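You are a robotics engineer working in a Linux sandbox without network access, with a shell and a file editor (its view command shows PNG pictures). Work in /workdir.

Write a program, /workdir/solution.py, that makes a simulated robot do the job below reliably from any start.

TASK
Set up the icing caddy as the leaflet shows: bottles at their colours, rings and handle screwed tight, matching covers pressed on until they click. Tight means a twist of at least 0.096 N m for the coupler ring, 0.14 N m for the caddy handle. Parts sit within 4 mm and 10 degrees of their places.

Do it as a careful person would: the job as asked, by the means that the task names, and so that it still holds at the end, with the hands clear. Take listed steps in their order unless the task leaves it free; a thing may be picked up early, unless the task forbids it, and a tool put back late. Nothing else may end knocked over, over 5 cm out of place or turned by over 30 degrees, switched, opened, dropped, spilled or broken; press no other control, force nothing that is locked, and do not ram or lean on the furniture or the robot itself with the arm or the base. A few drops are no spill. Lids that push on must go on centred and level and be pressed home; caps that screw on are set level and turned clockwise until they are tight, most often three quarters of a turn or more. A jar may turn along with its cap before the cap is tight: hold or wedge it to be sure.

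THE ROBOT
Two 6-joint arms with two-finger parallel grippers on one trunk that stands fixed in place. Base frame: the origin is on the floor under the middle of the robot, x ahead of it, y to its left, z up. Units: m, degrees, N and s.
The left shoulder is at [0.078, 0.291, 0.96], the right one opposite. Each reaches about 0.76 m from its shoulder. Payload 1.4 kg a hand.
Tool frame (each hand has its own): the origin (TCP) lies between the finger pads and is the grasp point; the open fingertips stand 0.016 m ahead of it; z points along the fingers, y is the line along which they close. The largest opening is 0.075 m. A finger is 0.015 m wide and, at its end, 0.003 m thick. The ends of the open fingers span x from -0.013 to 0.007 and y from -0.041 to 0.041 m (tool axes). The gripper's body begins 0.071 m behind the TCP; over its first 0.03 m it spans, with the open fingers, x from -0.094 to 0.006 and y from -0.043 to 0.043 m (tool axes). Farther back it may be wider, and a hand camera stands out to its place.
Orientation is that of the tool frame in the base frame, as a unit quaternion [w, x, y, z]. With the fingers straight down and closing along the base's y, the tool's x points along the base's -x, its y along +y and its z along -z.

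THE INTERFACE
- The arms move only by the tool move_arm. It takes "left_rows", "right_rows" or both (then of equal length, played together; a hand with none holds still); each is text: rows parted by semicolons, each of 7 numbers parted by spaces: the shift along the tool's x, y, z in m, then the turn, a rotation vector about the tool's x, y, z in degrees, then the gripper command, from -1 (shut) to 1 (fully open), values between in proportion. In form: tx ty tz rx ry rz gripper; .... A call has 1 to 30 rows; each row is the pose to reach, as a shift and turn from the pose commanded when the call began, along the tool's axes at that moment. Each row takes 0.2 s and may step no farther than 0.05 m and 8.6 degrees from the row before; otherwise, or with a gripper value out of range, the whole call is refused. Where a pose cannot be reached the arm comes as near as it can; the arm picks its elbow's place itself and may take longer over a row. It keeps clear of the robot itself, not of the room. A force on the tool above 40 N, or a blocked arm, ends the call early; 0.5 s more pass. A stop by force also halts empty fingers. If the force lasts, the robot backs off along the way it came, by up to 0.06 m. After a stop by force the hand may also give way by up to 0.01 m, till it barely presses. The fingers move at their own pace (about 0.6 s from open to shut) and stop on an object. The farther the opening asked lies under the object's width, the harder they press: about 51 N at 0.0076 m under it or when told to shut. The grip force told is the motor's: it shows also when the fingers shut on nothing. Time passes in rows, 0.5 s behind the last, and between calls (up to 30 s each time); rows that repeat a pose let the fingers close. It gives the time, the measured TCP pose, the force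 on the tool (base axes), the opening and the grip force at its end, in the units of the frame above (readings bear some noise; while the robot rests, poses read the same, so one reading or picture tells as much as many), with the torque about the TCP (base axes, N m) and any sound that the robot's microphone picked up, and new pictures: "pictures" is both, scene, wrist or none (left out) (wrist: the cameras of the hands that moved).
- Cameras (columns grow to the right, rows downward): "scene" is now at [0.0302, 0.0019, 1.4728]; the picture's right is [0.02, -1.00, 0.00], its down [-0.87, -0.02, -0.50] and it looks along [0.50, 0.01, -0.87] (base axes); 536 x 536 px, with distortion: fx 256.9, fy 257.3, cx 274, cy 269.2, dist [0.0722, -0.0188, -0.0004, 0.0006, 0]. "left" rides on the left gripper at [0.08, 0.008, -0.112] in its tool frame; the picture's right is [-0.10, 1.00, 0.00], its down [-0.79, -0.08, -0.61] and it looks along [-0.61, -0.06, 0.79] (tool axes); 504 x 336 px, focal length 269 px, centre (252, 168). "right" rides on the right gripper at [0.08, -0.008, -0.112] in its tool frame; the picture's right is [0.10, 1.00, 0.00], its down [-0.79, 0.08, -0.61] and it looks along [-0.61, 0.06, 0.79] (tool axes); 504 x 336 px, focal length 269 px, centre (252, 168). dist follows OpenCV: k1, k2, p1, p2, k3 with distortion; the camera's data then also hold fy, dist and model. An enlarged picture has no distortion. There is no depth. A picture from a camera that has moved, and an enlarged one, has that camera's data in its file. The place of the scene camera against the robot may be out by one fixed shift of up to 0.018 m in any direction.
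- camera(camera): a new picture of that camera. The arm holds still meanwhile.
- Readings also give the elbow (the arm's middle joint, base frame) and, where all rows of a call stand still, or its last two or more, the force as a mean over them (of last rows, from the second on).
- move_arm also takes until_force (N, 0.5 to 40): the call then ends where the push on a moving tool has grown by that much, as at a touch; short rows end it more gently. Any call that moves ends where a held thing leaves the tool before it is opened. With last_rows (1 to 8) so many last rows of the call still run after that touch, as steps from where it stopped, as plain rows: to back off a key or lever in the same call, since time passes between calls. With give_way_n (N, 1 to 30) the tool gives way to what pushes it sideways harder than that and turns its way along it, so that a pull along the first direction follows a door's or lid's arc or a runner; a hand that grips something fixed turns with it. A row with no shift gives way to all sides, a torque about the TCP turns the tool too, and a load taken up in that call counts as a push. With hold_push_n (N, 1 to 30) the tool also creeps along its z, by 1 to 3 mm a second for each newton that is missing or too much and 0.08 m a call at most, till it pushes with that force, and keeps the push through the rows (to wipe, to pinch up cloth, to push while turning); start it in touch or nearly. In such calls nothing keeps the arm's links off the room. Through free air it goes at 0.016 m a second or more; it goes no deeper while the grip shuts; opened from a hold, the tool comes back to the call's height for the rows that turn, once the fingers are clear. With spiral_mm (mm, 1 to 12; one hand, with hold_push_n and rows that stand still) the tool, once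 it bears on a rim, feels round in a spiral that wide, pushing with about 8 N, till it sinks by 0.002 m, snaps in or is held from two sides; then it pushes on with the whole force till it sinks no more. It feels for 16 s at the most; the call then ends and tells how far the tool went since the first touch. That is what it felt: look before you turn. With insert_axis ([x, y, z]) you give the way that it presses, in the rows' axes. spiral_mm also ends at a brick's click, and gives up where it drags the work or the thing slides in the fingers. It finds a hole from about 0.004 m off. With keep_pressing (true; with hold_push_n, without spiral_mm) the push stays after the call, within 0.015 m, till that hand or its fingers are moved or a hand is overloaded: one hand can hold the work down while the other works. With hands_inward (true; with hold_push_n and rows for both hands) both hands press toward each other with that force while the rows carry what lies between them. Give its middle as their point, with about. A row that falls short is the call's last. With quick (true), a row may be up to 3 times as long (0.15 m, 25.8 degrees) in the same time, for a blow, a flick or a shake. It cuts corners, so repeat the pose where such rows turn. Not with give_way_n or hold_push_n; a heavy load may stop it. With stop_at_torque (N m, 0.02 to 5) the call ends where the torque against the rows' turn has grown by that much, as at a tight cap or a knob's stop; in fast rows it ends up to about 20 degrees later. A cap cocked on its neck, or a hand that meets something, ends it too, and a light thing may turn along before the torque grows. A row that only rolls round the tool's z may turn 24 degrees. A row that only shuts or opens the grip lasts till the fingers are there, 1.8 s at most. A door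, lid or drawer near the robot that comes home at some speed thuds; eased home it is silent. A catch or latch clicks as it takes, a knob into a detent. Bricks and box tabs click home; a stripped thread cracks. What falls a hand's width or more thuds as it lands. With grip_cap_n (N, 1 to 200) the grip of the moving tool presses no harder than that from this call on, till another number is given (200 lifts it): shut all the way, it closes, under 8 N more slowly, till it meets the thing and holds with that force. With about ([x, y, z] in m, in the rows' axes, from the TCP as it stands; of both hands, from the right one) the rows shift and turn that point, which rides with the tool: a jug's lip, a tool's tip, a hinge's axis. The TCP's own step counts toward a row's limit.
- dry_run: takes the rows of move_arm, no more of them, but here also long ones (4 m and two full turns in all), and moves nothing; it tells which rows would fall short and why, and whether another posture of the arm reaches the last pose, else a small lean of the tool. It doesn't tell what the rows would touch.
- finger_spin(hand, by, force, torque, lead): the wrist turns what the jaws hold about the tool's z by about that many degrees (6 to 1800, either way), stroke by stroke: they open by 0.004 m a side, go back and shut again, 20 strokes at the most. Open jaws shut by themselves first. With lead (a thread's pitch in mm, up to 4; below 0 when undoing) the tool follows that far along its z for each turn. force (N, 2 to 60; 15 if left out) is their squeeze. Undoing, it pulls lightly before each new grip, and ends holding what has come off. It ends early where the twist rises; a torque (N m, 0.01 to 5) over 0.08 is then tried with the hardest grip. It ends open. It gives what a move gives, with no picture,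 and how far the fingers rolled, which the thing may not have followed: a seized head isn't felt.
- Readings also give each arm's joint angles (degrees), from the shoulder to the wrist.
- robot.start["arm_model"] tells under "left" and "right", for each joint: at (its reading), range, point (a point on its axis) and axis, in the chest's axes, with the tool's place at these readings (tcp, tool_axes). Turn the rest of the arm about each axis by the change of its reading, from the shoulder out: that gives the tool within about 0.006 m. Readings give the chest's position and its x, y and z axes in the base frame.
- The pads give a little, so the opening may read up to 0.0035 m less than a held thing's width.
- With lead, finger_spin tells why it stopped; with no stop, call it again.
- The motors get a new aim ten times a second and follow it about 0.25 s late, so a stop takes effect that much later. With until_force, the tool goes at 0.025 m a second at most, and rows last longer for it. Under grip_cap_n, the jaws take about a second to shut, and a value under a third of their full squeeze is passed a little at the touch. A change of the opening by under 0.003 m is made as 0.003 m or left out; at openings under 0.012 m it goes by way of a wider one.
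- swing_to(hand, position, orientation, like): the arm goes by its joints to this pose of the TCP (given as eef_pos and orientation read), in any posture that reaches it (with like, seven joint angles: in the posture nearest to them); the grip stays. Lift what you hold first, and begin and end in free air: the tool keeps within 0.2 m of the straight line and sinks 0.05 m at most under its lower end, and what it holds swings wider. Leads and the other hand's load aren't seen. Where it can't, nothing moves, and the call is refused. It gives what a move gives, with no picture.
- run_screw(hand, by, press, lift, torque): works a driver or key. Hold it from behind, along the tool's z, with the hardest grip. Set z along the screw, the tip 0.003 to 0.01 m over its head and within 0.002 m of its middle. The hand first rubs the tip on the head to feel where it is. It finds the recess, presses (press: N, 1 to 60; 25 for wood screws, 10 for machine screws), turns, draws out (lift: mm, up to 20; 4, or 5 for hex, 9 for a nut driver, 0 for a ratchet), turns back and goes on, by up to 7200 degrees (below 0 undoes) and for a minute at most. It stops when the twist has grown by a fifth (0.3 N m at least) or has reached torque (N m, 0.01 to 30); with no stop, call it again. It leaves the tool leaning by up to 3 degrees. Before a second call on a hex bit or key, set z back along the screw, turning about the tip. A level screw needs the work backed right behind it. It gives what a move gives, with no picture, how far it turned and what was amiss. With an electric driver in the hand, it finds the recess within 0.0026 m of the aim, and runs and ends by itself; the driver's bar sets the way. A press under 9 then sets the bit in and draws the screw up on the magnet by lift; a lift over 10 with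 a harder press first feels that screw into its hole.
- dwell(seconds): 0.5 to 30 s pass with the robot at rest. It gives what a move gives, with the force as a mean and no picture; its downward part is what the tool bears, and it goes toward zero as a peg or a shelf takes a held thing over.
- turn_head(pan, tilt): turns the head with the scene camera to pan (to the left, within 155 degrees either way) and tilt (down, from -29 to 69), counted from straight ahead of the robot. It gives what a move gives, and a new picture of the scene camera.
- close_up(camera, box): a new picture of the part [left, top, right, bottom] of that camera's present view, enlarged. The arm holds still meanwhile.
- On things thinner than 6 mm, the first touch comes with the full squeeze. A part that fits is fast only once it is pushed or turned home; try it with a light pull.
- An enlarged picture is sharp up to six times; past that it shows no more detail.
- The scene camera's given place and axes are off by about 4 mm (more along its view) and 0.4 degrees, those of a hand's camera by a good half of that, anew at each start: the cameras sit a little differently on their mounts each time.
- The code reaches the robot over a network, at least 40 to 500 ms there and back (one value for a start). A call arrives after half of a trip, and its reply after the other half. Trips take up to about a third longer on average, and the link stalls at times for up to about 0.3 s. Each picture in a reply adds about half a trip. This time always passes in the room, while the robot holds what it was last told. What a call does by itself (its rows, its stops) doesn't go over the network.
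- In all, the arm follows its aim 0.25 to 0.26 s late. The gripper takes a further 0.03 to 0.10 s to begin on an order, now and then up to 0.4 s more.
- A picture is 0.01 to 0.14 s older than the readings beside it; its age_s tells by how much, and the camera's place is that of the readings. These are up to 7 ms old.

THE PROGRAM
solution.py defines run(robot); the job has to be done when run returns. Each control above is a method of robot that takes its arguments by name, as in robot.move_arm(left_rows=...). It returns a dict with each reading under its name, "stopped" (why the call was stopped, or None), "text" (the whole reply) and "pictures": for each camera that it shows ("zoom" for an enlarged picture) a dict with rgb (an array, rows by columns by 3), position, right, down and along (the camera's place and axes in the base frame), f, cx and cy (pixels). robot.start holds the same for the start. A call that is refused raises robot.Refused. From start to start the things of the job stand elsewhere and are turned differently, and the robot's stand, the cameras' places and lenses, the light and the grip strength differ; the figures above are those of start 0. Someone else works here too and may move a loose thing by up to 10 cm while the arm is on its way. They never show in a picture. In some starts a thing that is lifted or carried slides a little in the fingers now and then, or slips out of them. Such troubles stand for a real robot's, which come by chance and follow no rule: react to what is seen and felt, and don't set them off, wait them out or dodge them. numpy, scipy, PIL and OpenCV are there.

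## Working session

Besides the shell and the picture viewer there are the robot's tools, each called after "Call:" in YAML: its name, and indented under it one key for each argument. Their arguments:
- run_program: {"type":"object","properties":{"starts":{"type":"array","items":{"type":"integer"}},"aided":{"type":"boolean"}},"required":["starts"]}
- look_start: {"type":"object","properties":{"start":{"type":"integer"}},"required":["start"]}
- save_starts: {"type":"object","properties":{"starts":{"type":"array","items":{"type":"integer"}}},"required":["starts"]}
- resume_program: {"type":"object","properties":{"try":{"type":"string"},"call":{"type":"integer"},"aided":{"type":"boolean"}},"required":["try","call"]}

Start 0 reads:
t: 0.0
left_eef_pos: [0.2964, 0.1567, 0.9927]
left_orientation: [0.003, 0.001, 1.0, 0.004]
left_contact_force: [0.1, 0.6, -0.1]
left_ft_torque: [-0.02, 0.02, -0.03]
left_gripper_width: 0.0752
left_grip_force: 0.1
left_joint angles: [27.3, 9.2, 0.0, 91.7, 78.9, 90.5, 27.3]
left_elbow: [0.1151, 0.2711, 1.2212]
right_eef_pos: [0.2677, -0.4542, 1.0316]
right_orientation: [0.001, 0.004, 1.0, -0.007]
right_contact_force: [0.4, -0.4, -0.8]
right_ft_torque: [-0.01, 0.01, 0.01]
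right_gripper_width: 0.0752
right_grip_force: 0.1
right_joint angles: [-31.2, 5.5, 0.0, 87.0, 86.9, 90.6, -30.8]
right_elbow: [0.0989, -0.3239, 1.2231]
chest position: [0.0, 0.0, 0.9601]
chest axes: [[1.0, -0.0002, 0.0], [0.0002, 1.0, 0.0], [0.0, 0.0, 1.0]]
head pan, tilt: [1.4, 60.0]
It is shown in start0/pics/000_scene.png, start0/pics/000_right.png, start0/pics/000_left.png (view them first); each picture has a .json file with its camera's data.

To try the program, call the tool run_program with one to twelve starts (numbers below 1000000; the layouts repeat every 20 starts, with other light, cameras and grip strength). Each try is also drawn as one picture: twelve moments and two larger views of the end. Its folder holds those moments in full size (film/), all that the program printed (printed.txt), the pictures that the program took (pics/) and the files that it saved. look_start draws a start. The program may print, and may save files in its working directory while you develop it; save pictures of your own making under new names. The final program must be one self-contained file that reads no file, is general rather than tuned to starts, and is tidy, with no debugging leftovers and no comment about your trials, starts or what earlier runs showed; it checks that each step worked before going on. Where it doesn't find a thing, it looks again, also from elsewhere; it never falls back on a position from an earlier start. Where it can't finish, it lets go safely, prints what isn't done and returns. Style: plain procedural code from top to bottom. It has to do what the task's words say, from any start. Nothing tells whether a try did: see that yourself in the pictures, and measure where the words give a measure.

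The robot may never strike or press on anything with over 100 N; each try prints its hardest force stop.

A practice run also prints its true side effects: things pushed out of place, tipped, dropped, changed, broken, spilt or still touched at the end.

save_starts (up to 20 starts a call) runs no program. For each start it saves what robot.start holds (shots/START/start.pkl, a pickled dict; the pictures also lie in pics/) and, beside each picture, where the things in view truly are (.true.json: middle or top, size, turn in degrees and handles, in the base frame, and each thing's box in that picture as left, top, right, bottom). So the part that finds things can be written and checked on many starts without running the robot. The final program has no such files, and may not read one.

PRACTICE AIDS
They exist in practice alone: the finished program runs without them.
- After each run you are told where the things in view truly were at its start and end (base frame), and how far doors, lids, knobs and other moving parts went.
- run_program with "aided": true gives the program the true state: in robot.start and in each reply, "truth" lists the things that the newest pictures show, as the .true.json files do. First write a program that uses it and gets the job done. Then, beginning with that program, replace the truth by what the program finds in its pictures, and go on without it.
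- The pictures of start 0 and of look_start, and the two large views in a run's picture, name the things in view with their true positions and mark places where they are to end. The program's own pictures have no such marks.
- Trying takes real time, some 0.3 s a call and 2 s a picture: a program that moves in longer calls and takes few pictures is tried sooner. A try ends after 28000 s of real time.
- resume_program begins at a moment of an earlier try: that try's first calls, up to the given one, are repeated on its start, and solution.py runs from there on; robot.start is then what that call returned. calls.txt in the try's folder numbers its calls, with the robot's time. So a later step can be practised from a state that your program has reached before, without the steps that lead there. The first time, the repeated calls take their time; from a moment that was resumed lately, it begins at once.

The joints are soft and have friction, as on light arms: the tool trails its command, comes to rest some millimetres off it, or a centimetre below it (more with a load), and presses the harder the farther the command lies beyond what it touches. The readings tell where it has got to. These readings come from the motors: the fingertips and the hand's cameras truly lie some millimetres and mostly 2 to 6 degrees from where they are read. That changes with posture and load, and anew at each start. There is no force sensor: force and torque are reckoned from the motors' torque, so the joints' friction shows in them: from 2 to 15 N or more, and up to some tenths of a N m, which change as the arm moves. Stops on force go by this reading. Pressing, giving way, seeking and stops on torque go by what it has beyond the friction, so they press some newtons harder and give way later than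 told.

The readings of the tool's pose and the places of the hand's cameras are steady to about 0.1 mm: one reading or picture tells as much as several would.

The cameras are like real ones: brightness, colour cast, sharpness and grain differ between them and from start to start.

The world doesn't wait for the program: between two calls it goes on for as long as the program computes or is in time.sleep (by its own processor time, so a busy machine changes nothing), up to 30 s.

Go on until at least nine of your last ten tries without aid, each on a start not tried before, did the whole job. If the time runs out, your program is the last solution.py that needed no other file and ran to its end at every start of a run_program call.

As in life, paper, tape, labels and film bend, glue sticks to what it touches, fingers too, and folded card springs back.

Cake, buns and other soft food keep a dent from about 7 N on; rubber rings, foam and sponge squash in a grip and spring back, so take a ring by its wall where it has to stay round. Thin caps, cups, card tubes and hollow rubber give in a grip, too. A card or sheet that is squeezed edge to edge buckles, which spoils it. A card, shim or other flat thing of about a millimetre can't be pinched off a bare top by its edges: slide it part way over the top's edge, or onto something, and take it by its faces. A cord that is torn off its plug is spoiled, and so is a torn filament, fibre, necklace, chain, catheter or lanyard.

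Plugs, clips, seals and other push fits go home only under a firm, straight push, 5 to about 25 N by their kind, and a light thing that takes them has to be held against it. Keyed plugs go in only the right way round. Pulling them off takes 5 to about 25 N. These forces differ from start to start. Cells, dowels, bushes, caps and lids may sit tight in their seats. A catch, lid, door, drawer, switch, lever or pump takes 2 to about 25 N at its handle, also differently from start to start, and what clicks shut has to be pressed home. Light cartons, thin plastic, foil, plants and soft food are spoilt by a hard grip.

```bash
cd /workdir; ls -laR . | head -50; cat start0/pics/*.json; nproc; python3 -c "import cv2, scipy, numpy; print(cv2.__version__, scipy.__version__, numpy.__version__)"
```

```text
.:
total 16
drwxr-xr-x  4 agent agent 4096 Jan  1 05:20 .
drwxr-xr-x 22 root  root  4096 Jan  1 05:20 ..
drwxr-xr-x  2 agent agent 4096 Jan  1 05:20 pics
drwxr-xr-x  3 agent agent 4096 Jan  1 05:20 start0

./pics:
total 8
drwxr-xr-x 2 agent agent 4096 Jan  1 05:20 .
drwxr-xr-x 4 agent agent 4096 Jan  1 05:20 ..

./start0:
total 12
drwxr-xr-x 3 agent agent 4096 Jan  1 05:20 .
drwxr-xr-x 4 agent agent 4096 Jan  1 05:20 ..
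drwxr-xr-x 2 agent agent 4096 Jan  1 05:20 pics

./start0/pics:
total 952
drwxr-xr-x 2 agent agent   4096 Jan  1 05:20 .
drwxr-xr-x 3 agent agent   4096 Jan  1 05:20 ..
-rw-r--r-- 1 agent agent    196 Jan  1  1970 000_left.json
-rw-r--r-- 1 agent agent 262978 Jan  1  1970 000_left.png
-rw-r--r-- 1 agent agent    200 Jan  1  1970 000_right.json
-rw-r--r-- 1 agent agent 279213 Jan  1  1970 000_right.png
-rw-r--r-- 1 agent agent    276 Jan  1  1970 000_scene.json
-rw-r--r-- 1 agent agent 404236 Jan  1  1970 000_scene.png
{"position": [0.2157, 0.1641, 1.1044], "right": [0.098, 0.9952, 0.007], "down": [0.7829, -0.0815, 0.6168], "along": [0.6144, -0.055, -0.7871], "f": 269.3, "cx": 252.0, "cy": 168.0, "age_s": 0.042}{"position": [0.1874, -0.4594, 1.1434], "right": [-0.0915, 0.9957, -0.0144], "down": [0.7862, 0.0811, 0.6127], "along": [0.6112, 0.0446, -0.7903], "f": 269.3, "cx": 252.0, "cy": 168.0, "age_s": 0.039}{"position": [0.0302, 0.0019, 1.4728], "right": [0.0249, -0.9997, 0.0], "down": [-0.866, -0.0216, -0.4996], "along": [0.4994, 0.0125, -0.8663], "f": 256.9, "cx": 274.0, "cy": 269.2, "fy": 257.3, "dist": [0.0722, -0.0188, -0.0004, 0.0006, 0], "model": "radial", "age_s": 0.046}2
4.12.0 1.16.1 2.3.5
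```

View /workdir/start0/pics/000_scene.png

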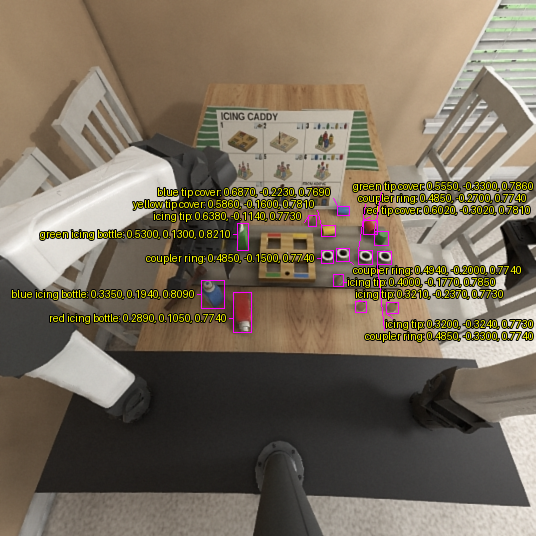

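View /workdir/start0/pics/000_right.png

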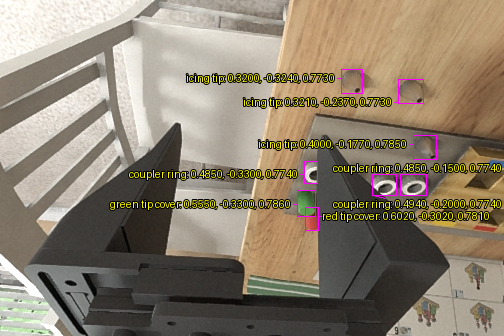

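View /workdir/start0/pics/000_left.png

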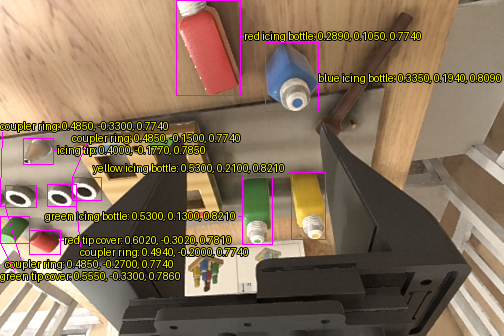

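Call:
save_starts:
  starts: [0,1,2,3,4,5,6,7,8,9,10,11,12,13,14,15,16,17,18,19]

```text
shots/0: start.pkl, pics/000_scene.true.json, pics/000_right.true.json, pics/000_left.true.json
shots/1: start.pkl, pics/000_scene.true.json, pics/000_right.true.json, pics/000_left.true.json
shots/2: start.pkl, pics/000_scene.true.json, pics/000_right.true.json, pics/000_left.true.json
shots/3: start.pkl, pics/000_scene.true.json, pics/000_right.true.json, pics/000_left.true.json
shots/4: start.pkl, pics/000_scene.true.json, pics/000_right.true.json, pics/000_left.true.json
shots/5: start.pkl, pics/000_scene.true.json, pics/000_right.true.json, pics/000_left.true.json
shots/6: start.pkl, pics/000_scene.true.json, pics/000_right.true.json, pics/000_left.true.json
shots/7: start.pkl, pics/000_scene.true.json, pics/000_right.true.json, pics/000_left.true.json
shots/8: start.pkl, pics/000_scene.true.json, pics/000_right.true.json, pics/000_left.true.json
shots/9: start.pkl, pics/000_scene.true.json, pics/000_right.true.json, pics/000_left.true.json
shots/10: start.pkl, pics/000_scene.true.json, pics/000_right.true.json, pics/000_left.true.json
shots/11: start.pkl, pics/000_scene.true.json, pics/000_right.true.json, pics/000_left.true.json
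shots/12: start.pkl, pics/000_scene.true.json, pics/000_right.true.json, pics/000_left.true.json
shots/13: start.pkl, pics/000_scene.true.json, pics/000_right.true.json, pics/000_left.true.json
shots/14: start.pkl, pics/000_scene.true.json, pics/000_right.true.json, pics/000_left.true.json
shots/15: start.pkl, pics/000_scene.true.json, pics/000_right.true.json, pics/000_left.true.json
shots/16: start.pkl, pics/000_scene.true.json, pics/000_right.true.json, pics/000_left.true.json
shots/17: start.pkl, pics/000_scene.true.json, pics/000_right.true.json, pics/000_left.true.json
shots/18: start.pkl, pics/000_scene.true.json, pics/000_right.true.json, pics/000_left.true.json
shots/19: start.pkl, pics/000_scene.true.json, pics/000_right.true.json, pics/000_left.true.json
```

Call:
look_start:
  start: 1

```text
t: 0.0
left_eef_pos: [0.2416, 0.4864, 0.9911]
left_orientation: [0.0, -0.003, 1.0, 0.007]
left_contact_force: [-0.2, -0.4, 0.3]
left_ft_torque: [-0.02, -0.04, -0.01]
left_gripper_width: 0.075
left_grip_force: 0.0
left_joint angles: [-39.2, 4.1, 0.0, 97.9, 77.6, 90.6, -38.8]
left_elbow: [0.0901, 0.3239, 1.223]
right_eef_pos: [0.2814, -0.4368, 0.9896]
right_orientation: [0.0, 0.003, 1.0, -0.008]
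right_contact_force: [-0.7, 0.1, 1.0]
right_ft_torque: [-0.02, -0.01, 0.0]
right_gripper_width: 0.075
right_grip_force: 0.0
right_joint angles: [-26.9, 5.4, 0.0, 96.7, 77.5, 90.8, -26.6]
right_elbow: [0.1, -0.32, 1.223]
chest position: [-0.0002, -0.0001, 0.96]
chest axes: [[1.0, 0.0, 0.0], [0.0, 1.0, 0.0], [0.0, 0.0, 1.0]]
head pan, tilt: [0.9, 64.4]
pictures: runs/002_start1/pics/000_scene.png, runs/002_start1/pics/000_right.png, runs/002_start1/pics/000_left.png
```

```bash
cd /workdir; ls -R shots/0; cat shots/0/pics/000_scene.true.json; echo; python3 -c "
import pickle
s=pickle.load(open('shots/0/start.pkl','rb'))
for k,v in s.items():
    if k!='pictures': print(k, repr(v))
print({k:{a:(b if a!='rgb' else b.shape) for a,b in v.items()} for k,v in s['pictures'].items()})
"
```

```text
shots/0:
pics
start.pkl

shots/0/pics:
000_left.json
000_left.png
000_left.true.json
000_right.json
000_right.png
000_right.true.json
000_scene.json
000_scene.png
000_scene.true.json
{"time_s": 0.0, "things": [{"name": "red icing bottle", "centre": [0.289, 0.105, 0.774], "size": [0.041, 0.041, 0.111], "yaw": -170.0, "tilt": 90, "foot_top_z": [0.754, 0.795], "box": [233, 292, 251, 332]}, {"name": "icing tip", "centre": [0.4, -0.177, 0.785], "size": [0.027, 0.027, 0.038], "yaw": 156.0, "tilt": 0, "foot_top_z": [0.766, 0.804], "box": [333, 274, 343, 286]}, {"name": "yellow icing bottle", "centre": [0.53, 0.21, 0.821], "size": [0.041, 0.041, 0.111], "yaw": -90.0, "tilt": 0, "foot_top_z": [0.766, 0.877]}, {"name": "icing tip", "centre": [0.638, -0.114, 0.773], "size": [0.027, 0.027, 0.038], "yaw": 88.0, "tilt": 0, "foot_top_z": [0.754, 0.792], "box": [308, 215, 316, 226]}, {"name": "green icing bottle", "centre": [0.53, 0.13, 0.821], "size": [0.041, 0.041, 0.111], "yaw": -90.0, "tilt": 0,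 "foot_top_z": [0.766, 0.877], "box": [237, 223, 248, 250]}, {"name": "icing tip", "centre": [0.321, -0.237, 0.773], "size": [0.027, 0.027, 0.038], "yaw": 104.0, "tilt": 0, "foot_top_z": [0.754, 0.792], "box": [355, 301, 366, 312]}, {"name": "blue icing bottle", "centre": [0.335, 0.194, 0.809], "size": [0.041, 0.041, 0.111], "yaw": 139.0, "tilt": 0, "foot_top_z": [0.754, 0.865], "box": [201, 280, 224, 308]}, {"name": "icing tip", "centre": [0.32, -0.324, 0.773], "size": [0.027, 0.027, 0.038], "yaw": 49.0, "tilt": 0, "foot_top_z": [0.754, 0.792], "box": [386, 302, 398, 313]}, {"name": "coupler ring", "centre": [0.485, -0.15, 0.774], "size": [0.037, 0.037, 0.017], "yaw": -90.0, "tilt": 0, "foot_top_z": [0.766, 0.783], "box": [321, 250, 333, 263]}, {"name": "red tip cover", "centre": [0.602, -0.302, 0.781], "size": [0.031, 0.031, 0.04], "yaw": 0.0, "tilt": 89, "foot_top_z": [0.765, 0.797], "box": [363, 220, 377, 234]}, {"name": "coupler ring", "centre": [0.494, -0.2, 0.774], "size": [0.037, 0.037, 0.017], "yaw": 175.0, "tilt": 0, "foot_top_z": [0.766, 0.783], "box": [336, 248, 349, 261]}, {"name": "yellow tip cover", "centre": [0.586, -0.16, 0.781], "size": [0.031, 0.031, 0.04], "yaw": 103.0, "tilt": 89, "foot_top_z": [0.765, 0.797], "box": [321, 225, 335, 236]}, {"name": "coupler ring", "centre": [0.485, -0.27, 0.774], "size": [0.037, 0.037, 0.017], "yaw": -90.0, "tilt": 0, "foot_top_z": [0.766, 0.783], "box": [358, 250, 372, 264]}, {"name": "green tip cover", "centre": [0.555, -0.33, 0.786], "size": [0.031, 0.031, 0.04], "yaw": -90.0, "tilt": 0, "foot_top_z": [0.766, 0.806], "box": [374, 231, 388, 245]}, {"name": "coupler ring", "centre": [0.485, -0.33, 0.774], "size": [0.037, 0.037, 0.017], "yaw": -90.0, "tilt": 0, "foot_top_z": [0.766, 0.783], "box": [377, 251, 391, 264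]}, {"name": "blue tip cover", "centre": [0.687, -0.223, 0.769], "size": [0.031, 0.031, 0.04], "yaw": 177.0, "tilt": 89, "foot_top_z": [0.748, 0.791], "box": [337, 206, 349, 215]}]}
stopped None
text 't: 0.0\nleft_eef_pos: [0.2964, 0.1567, 0.9927]\nleft_orientation: [0.003, 0.001, 1.0, 0.004]\nleft_contact_force: [0.1, 0.6, -0.1]\nleft_ft_torque: [-0.02, 0.02, -0.03]\nleft_gripper_width: 0.0752\nleft_grip_force: 0.1\nleft_joint angles: [27.3, 9.2, 0.0, 91.7, 78.9, 90.5, 27.3]\nleft_elbow: [0.1151, 0.2711, 1.2212]\nright_eef_pos: [0.2677, -0.4542, 1.0316]\nright_orientation: [0.001, 0.004, 1.0, -0.007]\nright_contact_force: [0.4, -0.4, -0.8]\nright_ft_torque: [-0.01, 0.01, 0.01]\nright_gripper_width: 0.0752\nright_grip_force: 0.1\nright_joint angles: [-31.2, 5.5, 0.0, 87.0, 86.9, 90.6, -30.8]\nright_elbow: [0.0989, -0.3239, 1.2231]\nchest position: [0.0, 0.0, 0.9601]\nchest axes: [[1.0, -0.0002, 0.0], [0.0002, 1.0, 0.0], [0.0, 0.0, 1.0]]\nhead pan, tilt: [1.4, 60.0]'
t 0.0
left_eef_pos [0.2964, 0.1567, 0.9927]
left_orientation [0.003, 0.001, 1.0, 0.004]
left_contact_force [0.1, 0.6, -0.1]
left_ft_torque [-0.02, 0.02, -0.03]
left_gripper_width 0.0752
left_grip_force 0.1
left_joint angles [27.3, 9.2, 0.0, 91.7, 78.9, 90.5, 27.3]
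left_elbow [0.1151, 0.2711, 1.2212]
right_eef_pos [0.2677, -0.4542, 1.0316]
right_orientation [0.001, 0.004, 1.0, -0.007]
right_contact_force [0.4, -0.4, -0.8]
right_ft_torque [-0.01, 0.01, 0.01]
right_gripper_width 0.0752
right_grip_force 0.1
right_joint angles [-31.2, 5.5, 0.0, 87.0, 86.9, 90.6, -30.8]
right_elbow [0.0989, -0.3239, 1.2231]
chest position [0.0, 0.0, 0.9601]
chest axes [[1.0, -0.0002, 0.0], [0.0002, 1.0, 0.0], [0.0, 0.0, 1.0]]
head pan, tilt [1.4, 60.0]
arm_model {'left': {'at': [27.34, 9.18, 0.01, 91.69, 78.92, 90.51, 27.25], 'range': [[-148.0, 173.0], [-88.0, 118.0], [0.0, 0.0], [2.0, 175.0], [-88.0, 88.0], [2.0, 178.0], [-118.0, 118.0]], 'point': [[0.06, 0.3, -0.0409], [0.0778, 0.2908, 0.0], [0.0778, 0.2908, 0.0], [0.1152, 0.2714, 0.2606], [0.339, 0.1558, 0.2733], [0.3743, 0.1375, 0.1995], [0.3395, 0.1559, 0.164]], 'axis': [[0.0, 0.0, -1.0], [0.4593, 0.8883, 0.0], [0.0, 0.0, 0.0], [0.4593, 0.8883, 0.0], [0.4593, 0.8883, 0.0], [0.8883, -0.4593, 0.0036], [-0.0073, -0.0063, 1.0]], 'slides': [False, False, False, False, False, False, False], 'tcp': [0.2964, 0.1568, 0.0327], 'tool_axes': [[-1.0, 0.0015, -0.0073], [0.0014, 1.0, 0.0063], [0.0073, 0.0063, -1.0]]}, 'right': {'at': [-31.17, 5.53, 0.0, 87.0, 86.92, 90.63, -30.77], 'range': [[-148.0, 173.0], [-88.0, 118.0], [0.0, 0.0], [2.0, 175.0], [-88.0, 88.0], [2.0, 178.0], [-118.0, 118.0]], 'point': [[0.06, -0.3, -0.0409], [0.0771, -0.3103, 0.0], [0.0771, -0.3103, 0.0], [0.0989, -0.3235, 0.2628], [0.3106, -0.4516, 0.3119], [0.345, -0.4724, 0.2383], [0.3113, -0.4525, 0.2026]], 'axis': [[0.0, 0.0, 1.0], [0.5176, 0.8556, 0.0], [0.0, 0.0, 0.0], [0.5176, 0.8556, 0.0], [0.5176, 0.8556, 0.0], [-0.8556, 0.5176, -0.0094], [0.0024, -0.0144, -0.9999]], 'slides': [False, False, False, False, False, False, False], 'tcp':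 [0.2676, -0.454, 0.0715], 'tool_axes': [[-1.0, 0.0071, -0.0025], [0.0072, 0.9999, -0.0143], [0.0024, -0.0144, -0.9999]]}}
{'scene': {'position': array([0.0302, 0.0019, 1.4728]), 'right': array([ 0.0249, -0.9997,  0.    ]), 'down': array([-0.866 , -0.0216, -0.4996]), 'along': array([ 0.4994,  0.0125, -0.8663]), 'f': 256.9, 'cx': 274.0, 'cy': 269.2, 'fy': 257.3, 'dist': array([ 0.0722, -0.0188, -0.0004,  0.0006,  0.    ]), 'model': 'radial', 'age_s': 0.046, 'rgb': (536, 536, 3)}, 'right': {'position': array([ 0.1874, -0.4594,  1.1434]), 'right': array([-0.0915,  0.9957, -0.0144]), 'down': array([0.7862, 0.0811, 0.6127]), 'along': array([ 0.6112,  0.0446, -0.7903]), 'f': 269.3, 'cx': 252.0, 'cy': 168.0, 'age_s': 0.039, 'rgb': (336, 504, 3)}, 'left': {'position': array([0.2157, 0.1641, 1.1044]), 'right': array([0.098 , 0.9952, 0.007 ]), 'down': array([ 0.7829, -0.0815,  0.6168]), 'along': array([ 0.6144, -0.055 , -0.7871]), 'f': 269.3, 'cx': 252.0, 'cy': 168.0, 'age_s': 0.042, 'rgb': (336, 504, 3)}}
```

View /workdir/runs/002_start1/pics/000_scene.png

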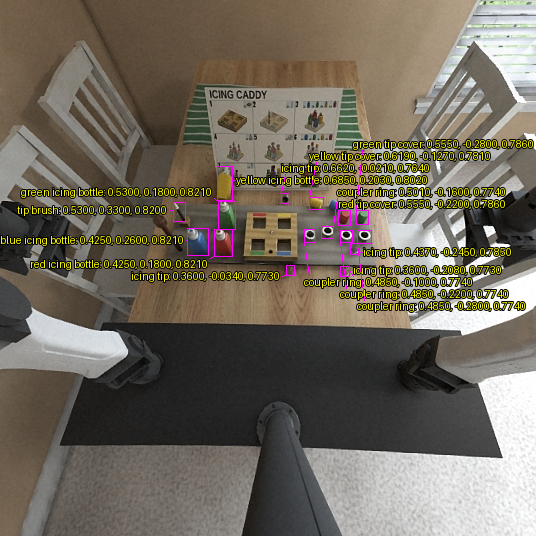

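```bash
cd /workdir; cat > solution.py <<'EOF'
import numpy as np, pickle
def run(robot):
    print([m for m in dir(robot) if not m.startswith('__')])
    r = robot.close_up(camera="scene", box=[200,80,350,200])
    print(r['text'])
    print({a:(b if a!='rgb' else b.shape) for a,b in r['pictures']['zoom'].items()})
    for b in ([200,80,280,150],[270,80,350,150],[200,130,280,200],[270,130,350,200],[230,195,320,275],[150,160,250,270],[290,180,380,280]):
        r = robot.close_up(camera="scene", box=b)
        print({a:(b if a!='rgb' else b.shape) for a,b in r['pictures']['zoom'].items()})
    print(robot.start.get('truth'))
EOF
```

```text
(no output)
```

Call:
run_program:
  starts: [1]
  aided: true

```text
start 1: the program ran to its end; ended at 3 s after 8 calls; force stops 0; side effects: none; picture: runs/003_start1/film.png
truly, at the start (base frame, m): red icing bottle middle [0.425, 0.18, 0.821], turned -90.0 degrees; icing tip middle [0.36, -0.034, 0.773], turned -61.0 degrees; yellow icing bottle middle [0.685, 0.203, 0.802], turned -10.0 degrees; icing tip middle [0.437, -0.245, 0.785], turned 68.0 degrees; green icing bottle middle [0.53, 0.18, 0.821], turned -90.0 degrees; icing tip middle [0.662, -0.021, 0.764], turned -93.0 degrees; blue icing bottle middle [0.425, 0.26, 0.821], turned -90.0 degrees; icing tip middle [0.36, -0.208, 0.773], turned -161.0 degrees; tip brush middle [0.53, 0.33, 0.82], turned -90.0 degrees; coupler ring middle [0.485, -0.1, 0.774], turned -90.0 degrees; red tip cover middle [0.555, -0.22, 0.786], turned -90.0 degrees; coupler ring middle [0.501, -0.16, 0.774], turned 54.0 degrees; yellow tip cover middle [0.619, -0.127, 0.781], turned 0.0 degrees; coupler ring middle [0.485, -0.22, 0.774], turned -90.0 degrees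; green tip cover middle [0.555, -0.28, 0.786], turned -90.0 degrees; coupler ring middle [0.485, -0.28, 0.774], turned -90.0 degrees
truly, at the end (base frame, m): red icing bottle middle [0.425, 0.18, 0.821], turned -90.0 degrees; icing tip middle [0.36, -0.034, 0.773], turned -61.0 degrees; yellow icing bottle middle [0.685, 0.203, 0.802], turned -10.0 degrees; icing tip middle [0.437, -0.245, 0.785], turned 68.0 degrees; green icing bottle middle [0.53, 0.18, 0.821], turned -90.0 degrees; icing tip middle [0.662, -0.021, 0.764], turned -93.0 degrees; blue icing bottle middle [0.425, 0.26, 0.821], turned -90.0 degrees; icing tip middle [0.36, -0.208, 0.773], turned -161.0 degrees; tip brush middle [0.53, 0.33, 0.82], turned -90.0 degrees; coupler ring middle [0.485, -0.1, 0.774], turned -90.0 degrees; red tip cover middle [0.555, -0.22, 0.786], turned -90.0 degrees; coupler ring middle [0.501, -0.16, 0.774], turned 54.0 degrees; yellow tip cover middle [0.619, -0.127, 0.781], turned 0.0 degrees; coupler ring middle [0.485, -0.22, 0.774], turned -90.0 degrees; green tip cover middle [0.555, -0.28, 0.786], turned -90.0 degrees; coupler ring middle [0.485, -0.28, 0.774], turned -90.0 degrees
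 ]), 'down': array([-0.9019, -0.0142, -0.4317]), 'along': array([ 0.4316,  0.0068, -0.902 ]), 'f': 1301.9, 'cx': -58.1, 'cy': 477.5, 'age_s': 0.042, 'rgb': (536, 536, 3)}
[{'name': 'red icing bottle', 'centre': [0.425, 0.18, 0.821], 'size': [0.041, 0.041, 0.111], 'yaw': -90.0, 'tilt': 0, 'foot_top_z': [0.766, 0.877]}, {'name': 'icing tip', 'centre': [0.36, -0.034, 0.773], 'size': [0.027, 0.027, 0.038], 'yaw': -61.0, 'tilt': 0, 'foot_top_z': [0.754, 0.792]}, {'name': 'yellow icing bottle', 'centre': [0.685, 0.203, 0.802], 'size': [0.041, 0.041, 0.111], 'yaw': -10.0, 'tilt': 53, 'foot_top_z': [0.753, 0.852]}, {'name': 'icing tip', 'centre': [0.437, -0.245, 0.785], 'size': [0.027, 0.027, 0.038], 'yaw': 68.0, 'tilt': 0, 'foot_top_z': [0.766, 0.804]}, {'name': 'green icing bottle', 'centre': [0.53, 0.18, 0.821], 'size': [0.041, 0.041, 0.111], 'yaw': -90.0, 'tilt': 0, 'foot_top_z': [0.766, 0.877]}, {'name': 'icing tip', 'centre': [0.662, -0.021, 0.764], 'size': [0.027, 0.027, 0.038], 'yaw': -93.0, 'tilt': 108, 'foot_top_z': [0.741, 0.787]}, {'name': 'blue icing bottle', 'centre': [0.425, 0.26, 0.821], 'size': [0.041, 0.041, 0.111], 'yaw': -90.0, 'tilt': 0, 'foot_top_z': [0.766, 0.877]}, {'name': 'icing tip', 'centre': [0.36, -0.208, 0.773], 'size': [0.027, 0.027, 0.038], 'yaw': -161.0, 'tilt': 0, 'foot_top_z': [0.754, 0.792]}, {'name': 'tip brush', 'centre': [0.53, 0.33, 0.82], 'size': [0.011, 0.011, 0.109], 'yaw': -90.0, 'tilt': 0, 'foot_top_z': [0.766, 0.875]}, {'name': 'coupler ring', 'centre': [0.485, -0.1, 0.774], 'size': [0.037, 0.037, 0.017], 'yaw': -90.0, 'tilt': 0, 'foot_top_z': [0.766, 0.783]}, {'name': 'red tip cover', 'centre': [0.555, -0.22, 0.786], 'size': [0.031, 0.031, 0.04], 'yaw': -90.0, 'tilt': 0, 'foot_top_z': [0.766, 0.806]}, {'name': 'coupler ring', 'centre':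 [0.501, -0.16, 0.774], 'size': [0.037, 0.037, 0.017], 'yaw': 54.0, 'tilt': 0, 'foot_top_z': [0.766, 0.783]}, {'name': 'yellow tip cover', 'centre': [0.619, -0.127, 0.781], 'size': [0.031, 0.031, 0.04], 'yaw': 0.0, 'tilt': 88, 'foot_top_z': [0.764, 0.798]}, {'name': 'coupler ring', 'centre': [0.485, -0.22, 0.774], 'size': [0.037, 0.037, 0.017], 'yaw': -90.0, 'tilt': 0, 'foot_top_z': [0.766, 0.783]}, {'name': 'green tip cover', 'centre': [0.555, -0.28, 0.786], 'size': [0.031, 0.031, 0.04], 'yaw': -90.0, 'tilt': 0, 'foot_top_z': [0.766, 0.806]}, {'name': 'coupler ring', 'centre': [0.485, -0.28, 0.774], 'size': [0.037, 0.037, 0.017], 'yaw': -90.0, 'tilt': 0, 'foot_top_z': [0.766, 0.783]}]
```

```bash
cd /workdir; ls -R runs/003_start1; cut -c1-600 runs/003_start1/printed.txt; cat runs/003_start1/calls.txt
```

```text
runs/003_start1:
calls.txt
film
film.png
pics
printed.txt
solution.py

runs/003_start1/film:
00_0s.png
01_0s.png
02_0s.png
03_0s.png
04_0s.png
05_0s.png
06_3s.png
07_3s.png
08_3s.png
09_3s.png
10_3s.png
11_3s.png

runs/003_start1/pics:
000_left.json
000_left.png
000_right.json
000_right.png
000_scene.json
000_scene.png
001_zoom.json
001_zoom.png
002_zoom.json
002_zoom.png
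003_zoom.json
003_zoom.png
004_zoom.json
004_zoom.png
005_zoom.json
005_zoom.png
006_zoom.json
006_zoom.png
007_zoom.json
007_zoom.png
008_zoom.json
008_zoom.png
['Refused', '_answer', '_n', 'start']
3.62 times; it has an f, cx and cy of its own
{'position': array([2.3700e-02, 1.1000e-03, 1.4673e+00]), 'right': array([ 0.0157, -0.9999,  0.    ]), 'down': array([-0.9019, -0.0142, -0.4317]), 'along': array([ 0.4316,  0.0068, -0.902 ]), 'f': 869.2, 'cx': 264.7, 'cy': 720.9, 'age_s': 0.032, 'rgb': (536, 536, 3)}
{'position': array([2.3700e-02, 1.1000e-03, 1.4673e+00]), 'right': array([ 0.0157, -0.9999,  0.    ]), 'down': array([-0.9019, -0.0142, -0.4317]), 'along': array([ 0.4316,  0.0068, -0.902 ]), 'f': 1643.1, 'cx': 495.6, 'cy': 1289.2, 'age_s': 0.029, 'rgb': (536, 536, 3)}
{'position': array([2.3700e-02, 1.1000e-03, 1.4673e+00]), 'right': array([ 0.0157, -0.9999,  0.    ]), 'down': array([-0.9019, -0.0142, -0.4317]), 'along': array([ 0.4316,  0.0068, -0.902 ]), 'f': 1646.4, 'cx': 27.0, 'cy': 1290.8, 'age_s': 0.024, 'rgb': (536, 536, 3)}
{'position': array([2.3700e-02, 1.1000e-03, 1.4673e+00]), 'right': array([ 0.0157, -0.9999,  0.    ]), 'down': array([-0.9019, -0.0142, -0.4317]), 'along': array([ 0.4316,  0.0068, -0.902 ]), 'f': 1627.0, 'cx': 495.5, 'cy': 959.3, 'age_s': 0.021, 'rgb': (536, 536, 3)}
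{'position': array([2.3700e-02, 1.1000e-03, 1.4673e+00]), 'right': array([ 0.0157, -0.9999,  0.    ]), 'down': array([-0.9019, -0.0142, -0.4317]), 'along': array([ 0.4316,  0.0068, -0.902 ]), 'f': 1631.8, 'cx': 26.8, 'cy': 961.0, 'age_s': 0.029, 'rgb': (536, 536, 3)}
{'position': array([2.3700e-02, 1.1000e-03, 1.4673e+00]), 'right': array([ 0.0157, -0.9999,  0.    ]), 'down': array([-0.9019, -0.0142, -0.4317]), 'along': array([ 0.4316,  0.0068, -0.902 ]), 'f': 1435.7, 'cx': 262.1, 'cy': 470.3, 'age_s': 0.037, 'rgb': (536, 536, 3)}
{'position': array([2.3700e-02, 1.1000e-03, 1.4673e+00]), 'right': array([ 0.0157, -0.9999,  0.    ]), 'down': array([-0.9019, -0.0142, -0.4317]), 'along': array([ 0.4316,  0.0068, -0.902 ]), 'f': 1190.0, 'cx': 628.4, 'cy': 532.1, 'age_s': 0.021, 'rgb': (536, 536, 3)}
{'position': array([2.3700e-02, 1.1000e-03, 1.4673e+00]), 'right': array([ 0.0157, -0.9999,  0.    ]), 'down': array([-0.9019, -0.0142, -0.4317]), 'along': array([ 0.4316,  0.0068, -0.902 ]), 'f': 1301.9, 'cx': -58.1, 'cy': 477.5, 'age_s': 0.042, 'rgb': (536, 536, 3)}
[{'name': 'red icing bottle', 'centre': [0.425, 0.18, 0.821], 'size': [0.041, 0.041, 0.111], 'yaw': -90.0, 'tilt': 0, 'foot_top_z': [0.766, 0.877]}, {'name': 'icing tip', 'centre': [0.36, -0.034, 0.773], 'size': [0.027, 0.027, 0.038], 'yaw': -61.0, 'tilt': 0, 'foot_top_z': [0.754, 0.792]}, {'name': 'yellow icing bottle', 'centre': [0.685, 0.203, 0.802], 'size': [0.041, 0.041, 0.111], 'yaw': -10.0, 'tilt': 53, 'foot_top_z': [0.753, 0.852]}, {'name': 'icing tip', 'centre': [0.437, -0.245, 0.785], 'size': [0.027, 0.027, 0.038], 'yaw': 68.0, 'tilt': 0, 'foot_top_z': [0.766, 0.804]}, {'name': 'gree
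1 0.1 s close_up
2 0.5 s close_up
3 0.8 s close_up
4 1.1 s close_up
5 1.5 s close_up
6 1.8 s close_up
7 2.2 s close_up
8 2.5 s close_up
```

View /workdir/runs/003_start1/film.png

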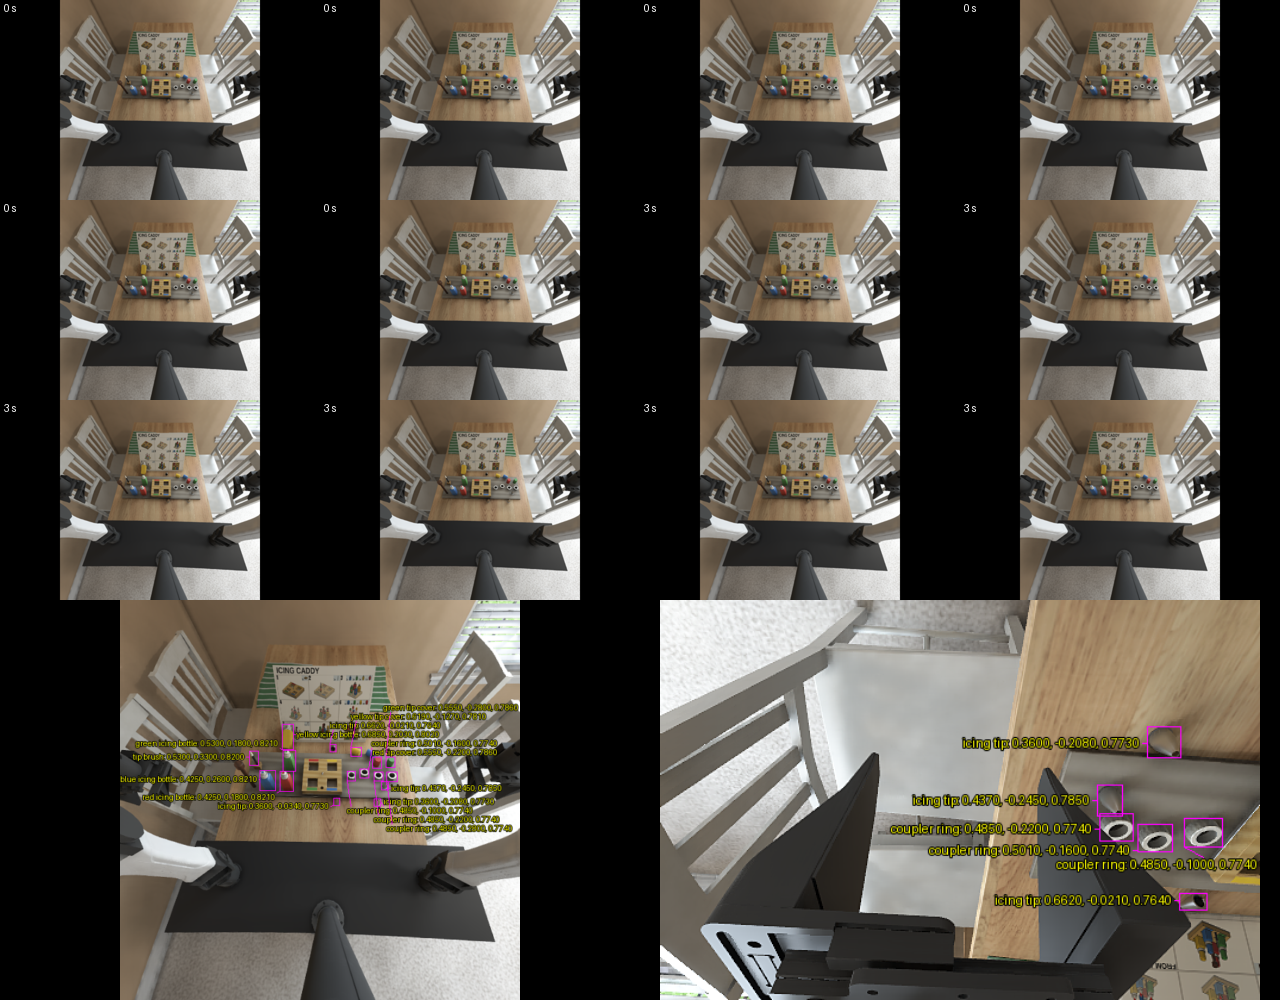

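```bash
cd /workdir; mkdir -p my; cat > my/mont.py <<'EOF'
import sys, cv2, numpy as np
def montage(files, out, cols=2, scale=1.0, label=True):
    ims=[cv2.imread(f) if isinstance(f,str) else f for f in files]
    ims=[cv2.resize(i,None,fx=scale,fy=scale,interpolation=cv2.INTER_CUBIC if scale>1 else cv2.INTER_AREA) for i in ims]
    h=max(i.shape[0] for i in ims); w=max(i.shape[1] for i in ims)
    rows=(len(ims)+cols-1)//cols
    M=np.zeros((rows*h,cols*w,3),np.uint8)
    for k,i in enumerate(ims):
        r,c=divmod(k,cols); M[r*h:r*h+i.shape[0],c*w:c*w+i.shape[1]]=i
        if label and isinstance(files[k],str):
            cv2.putText(M,'/'.join(files[k].split('/')[-3:]).replace('/pics','').replace('.png',''),(c*w+3,r*h+14),0,0.45,(0,255,255),1)
    cv2.imwrite(out,M)
if __name__=='__main__':
    montage(sys.argv[4:],sys.argv[1],int(sys.argv[2]),float(sys.argv[3]))
EOF
P=runs/003_start1/pics; python3 my/mont.py my/a.png 2 1.3 $P/002_zoom.png $P/003_zoom.png $P/004_zoom.png $P/005_zoom.png;  python3 my/mont.py my/b.png 2 1.3 $P/001_zoom.png $P/006_zoom.png $P/007_zoom.png $P/008_zoom.png
```

```text
(no output)
```

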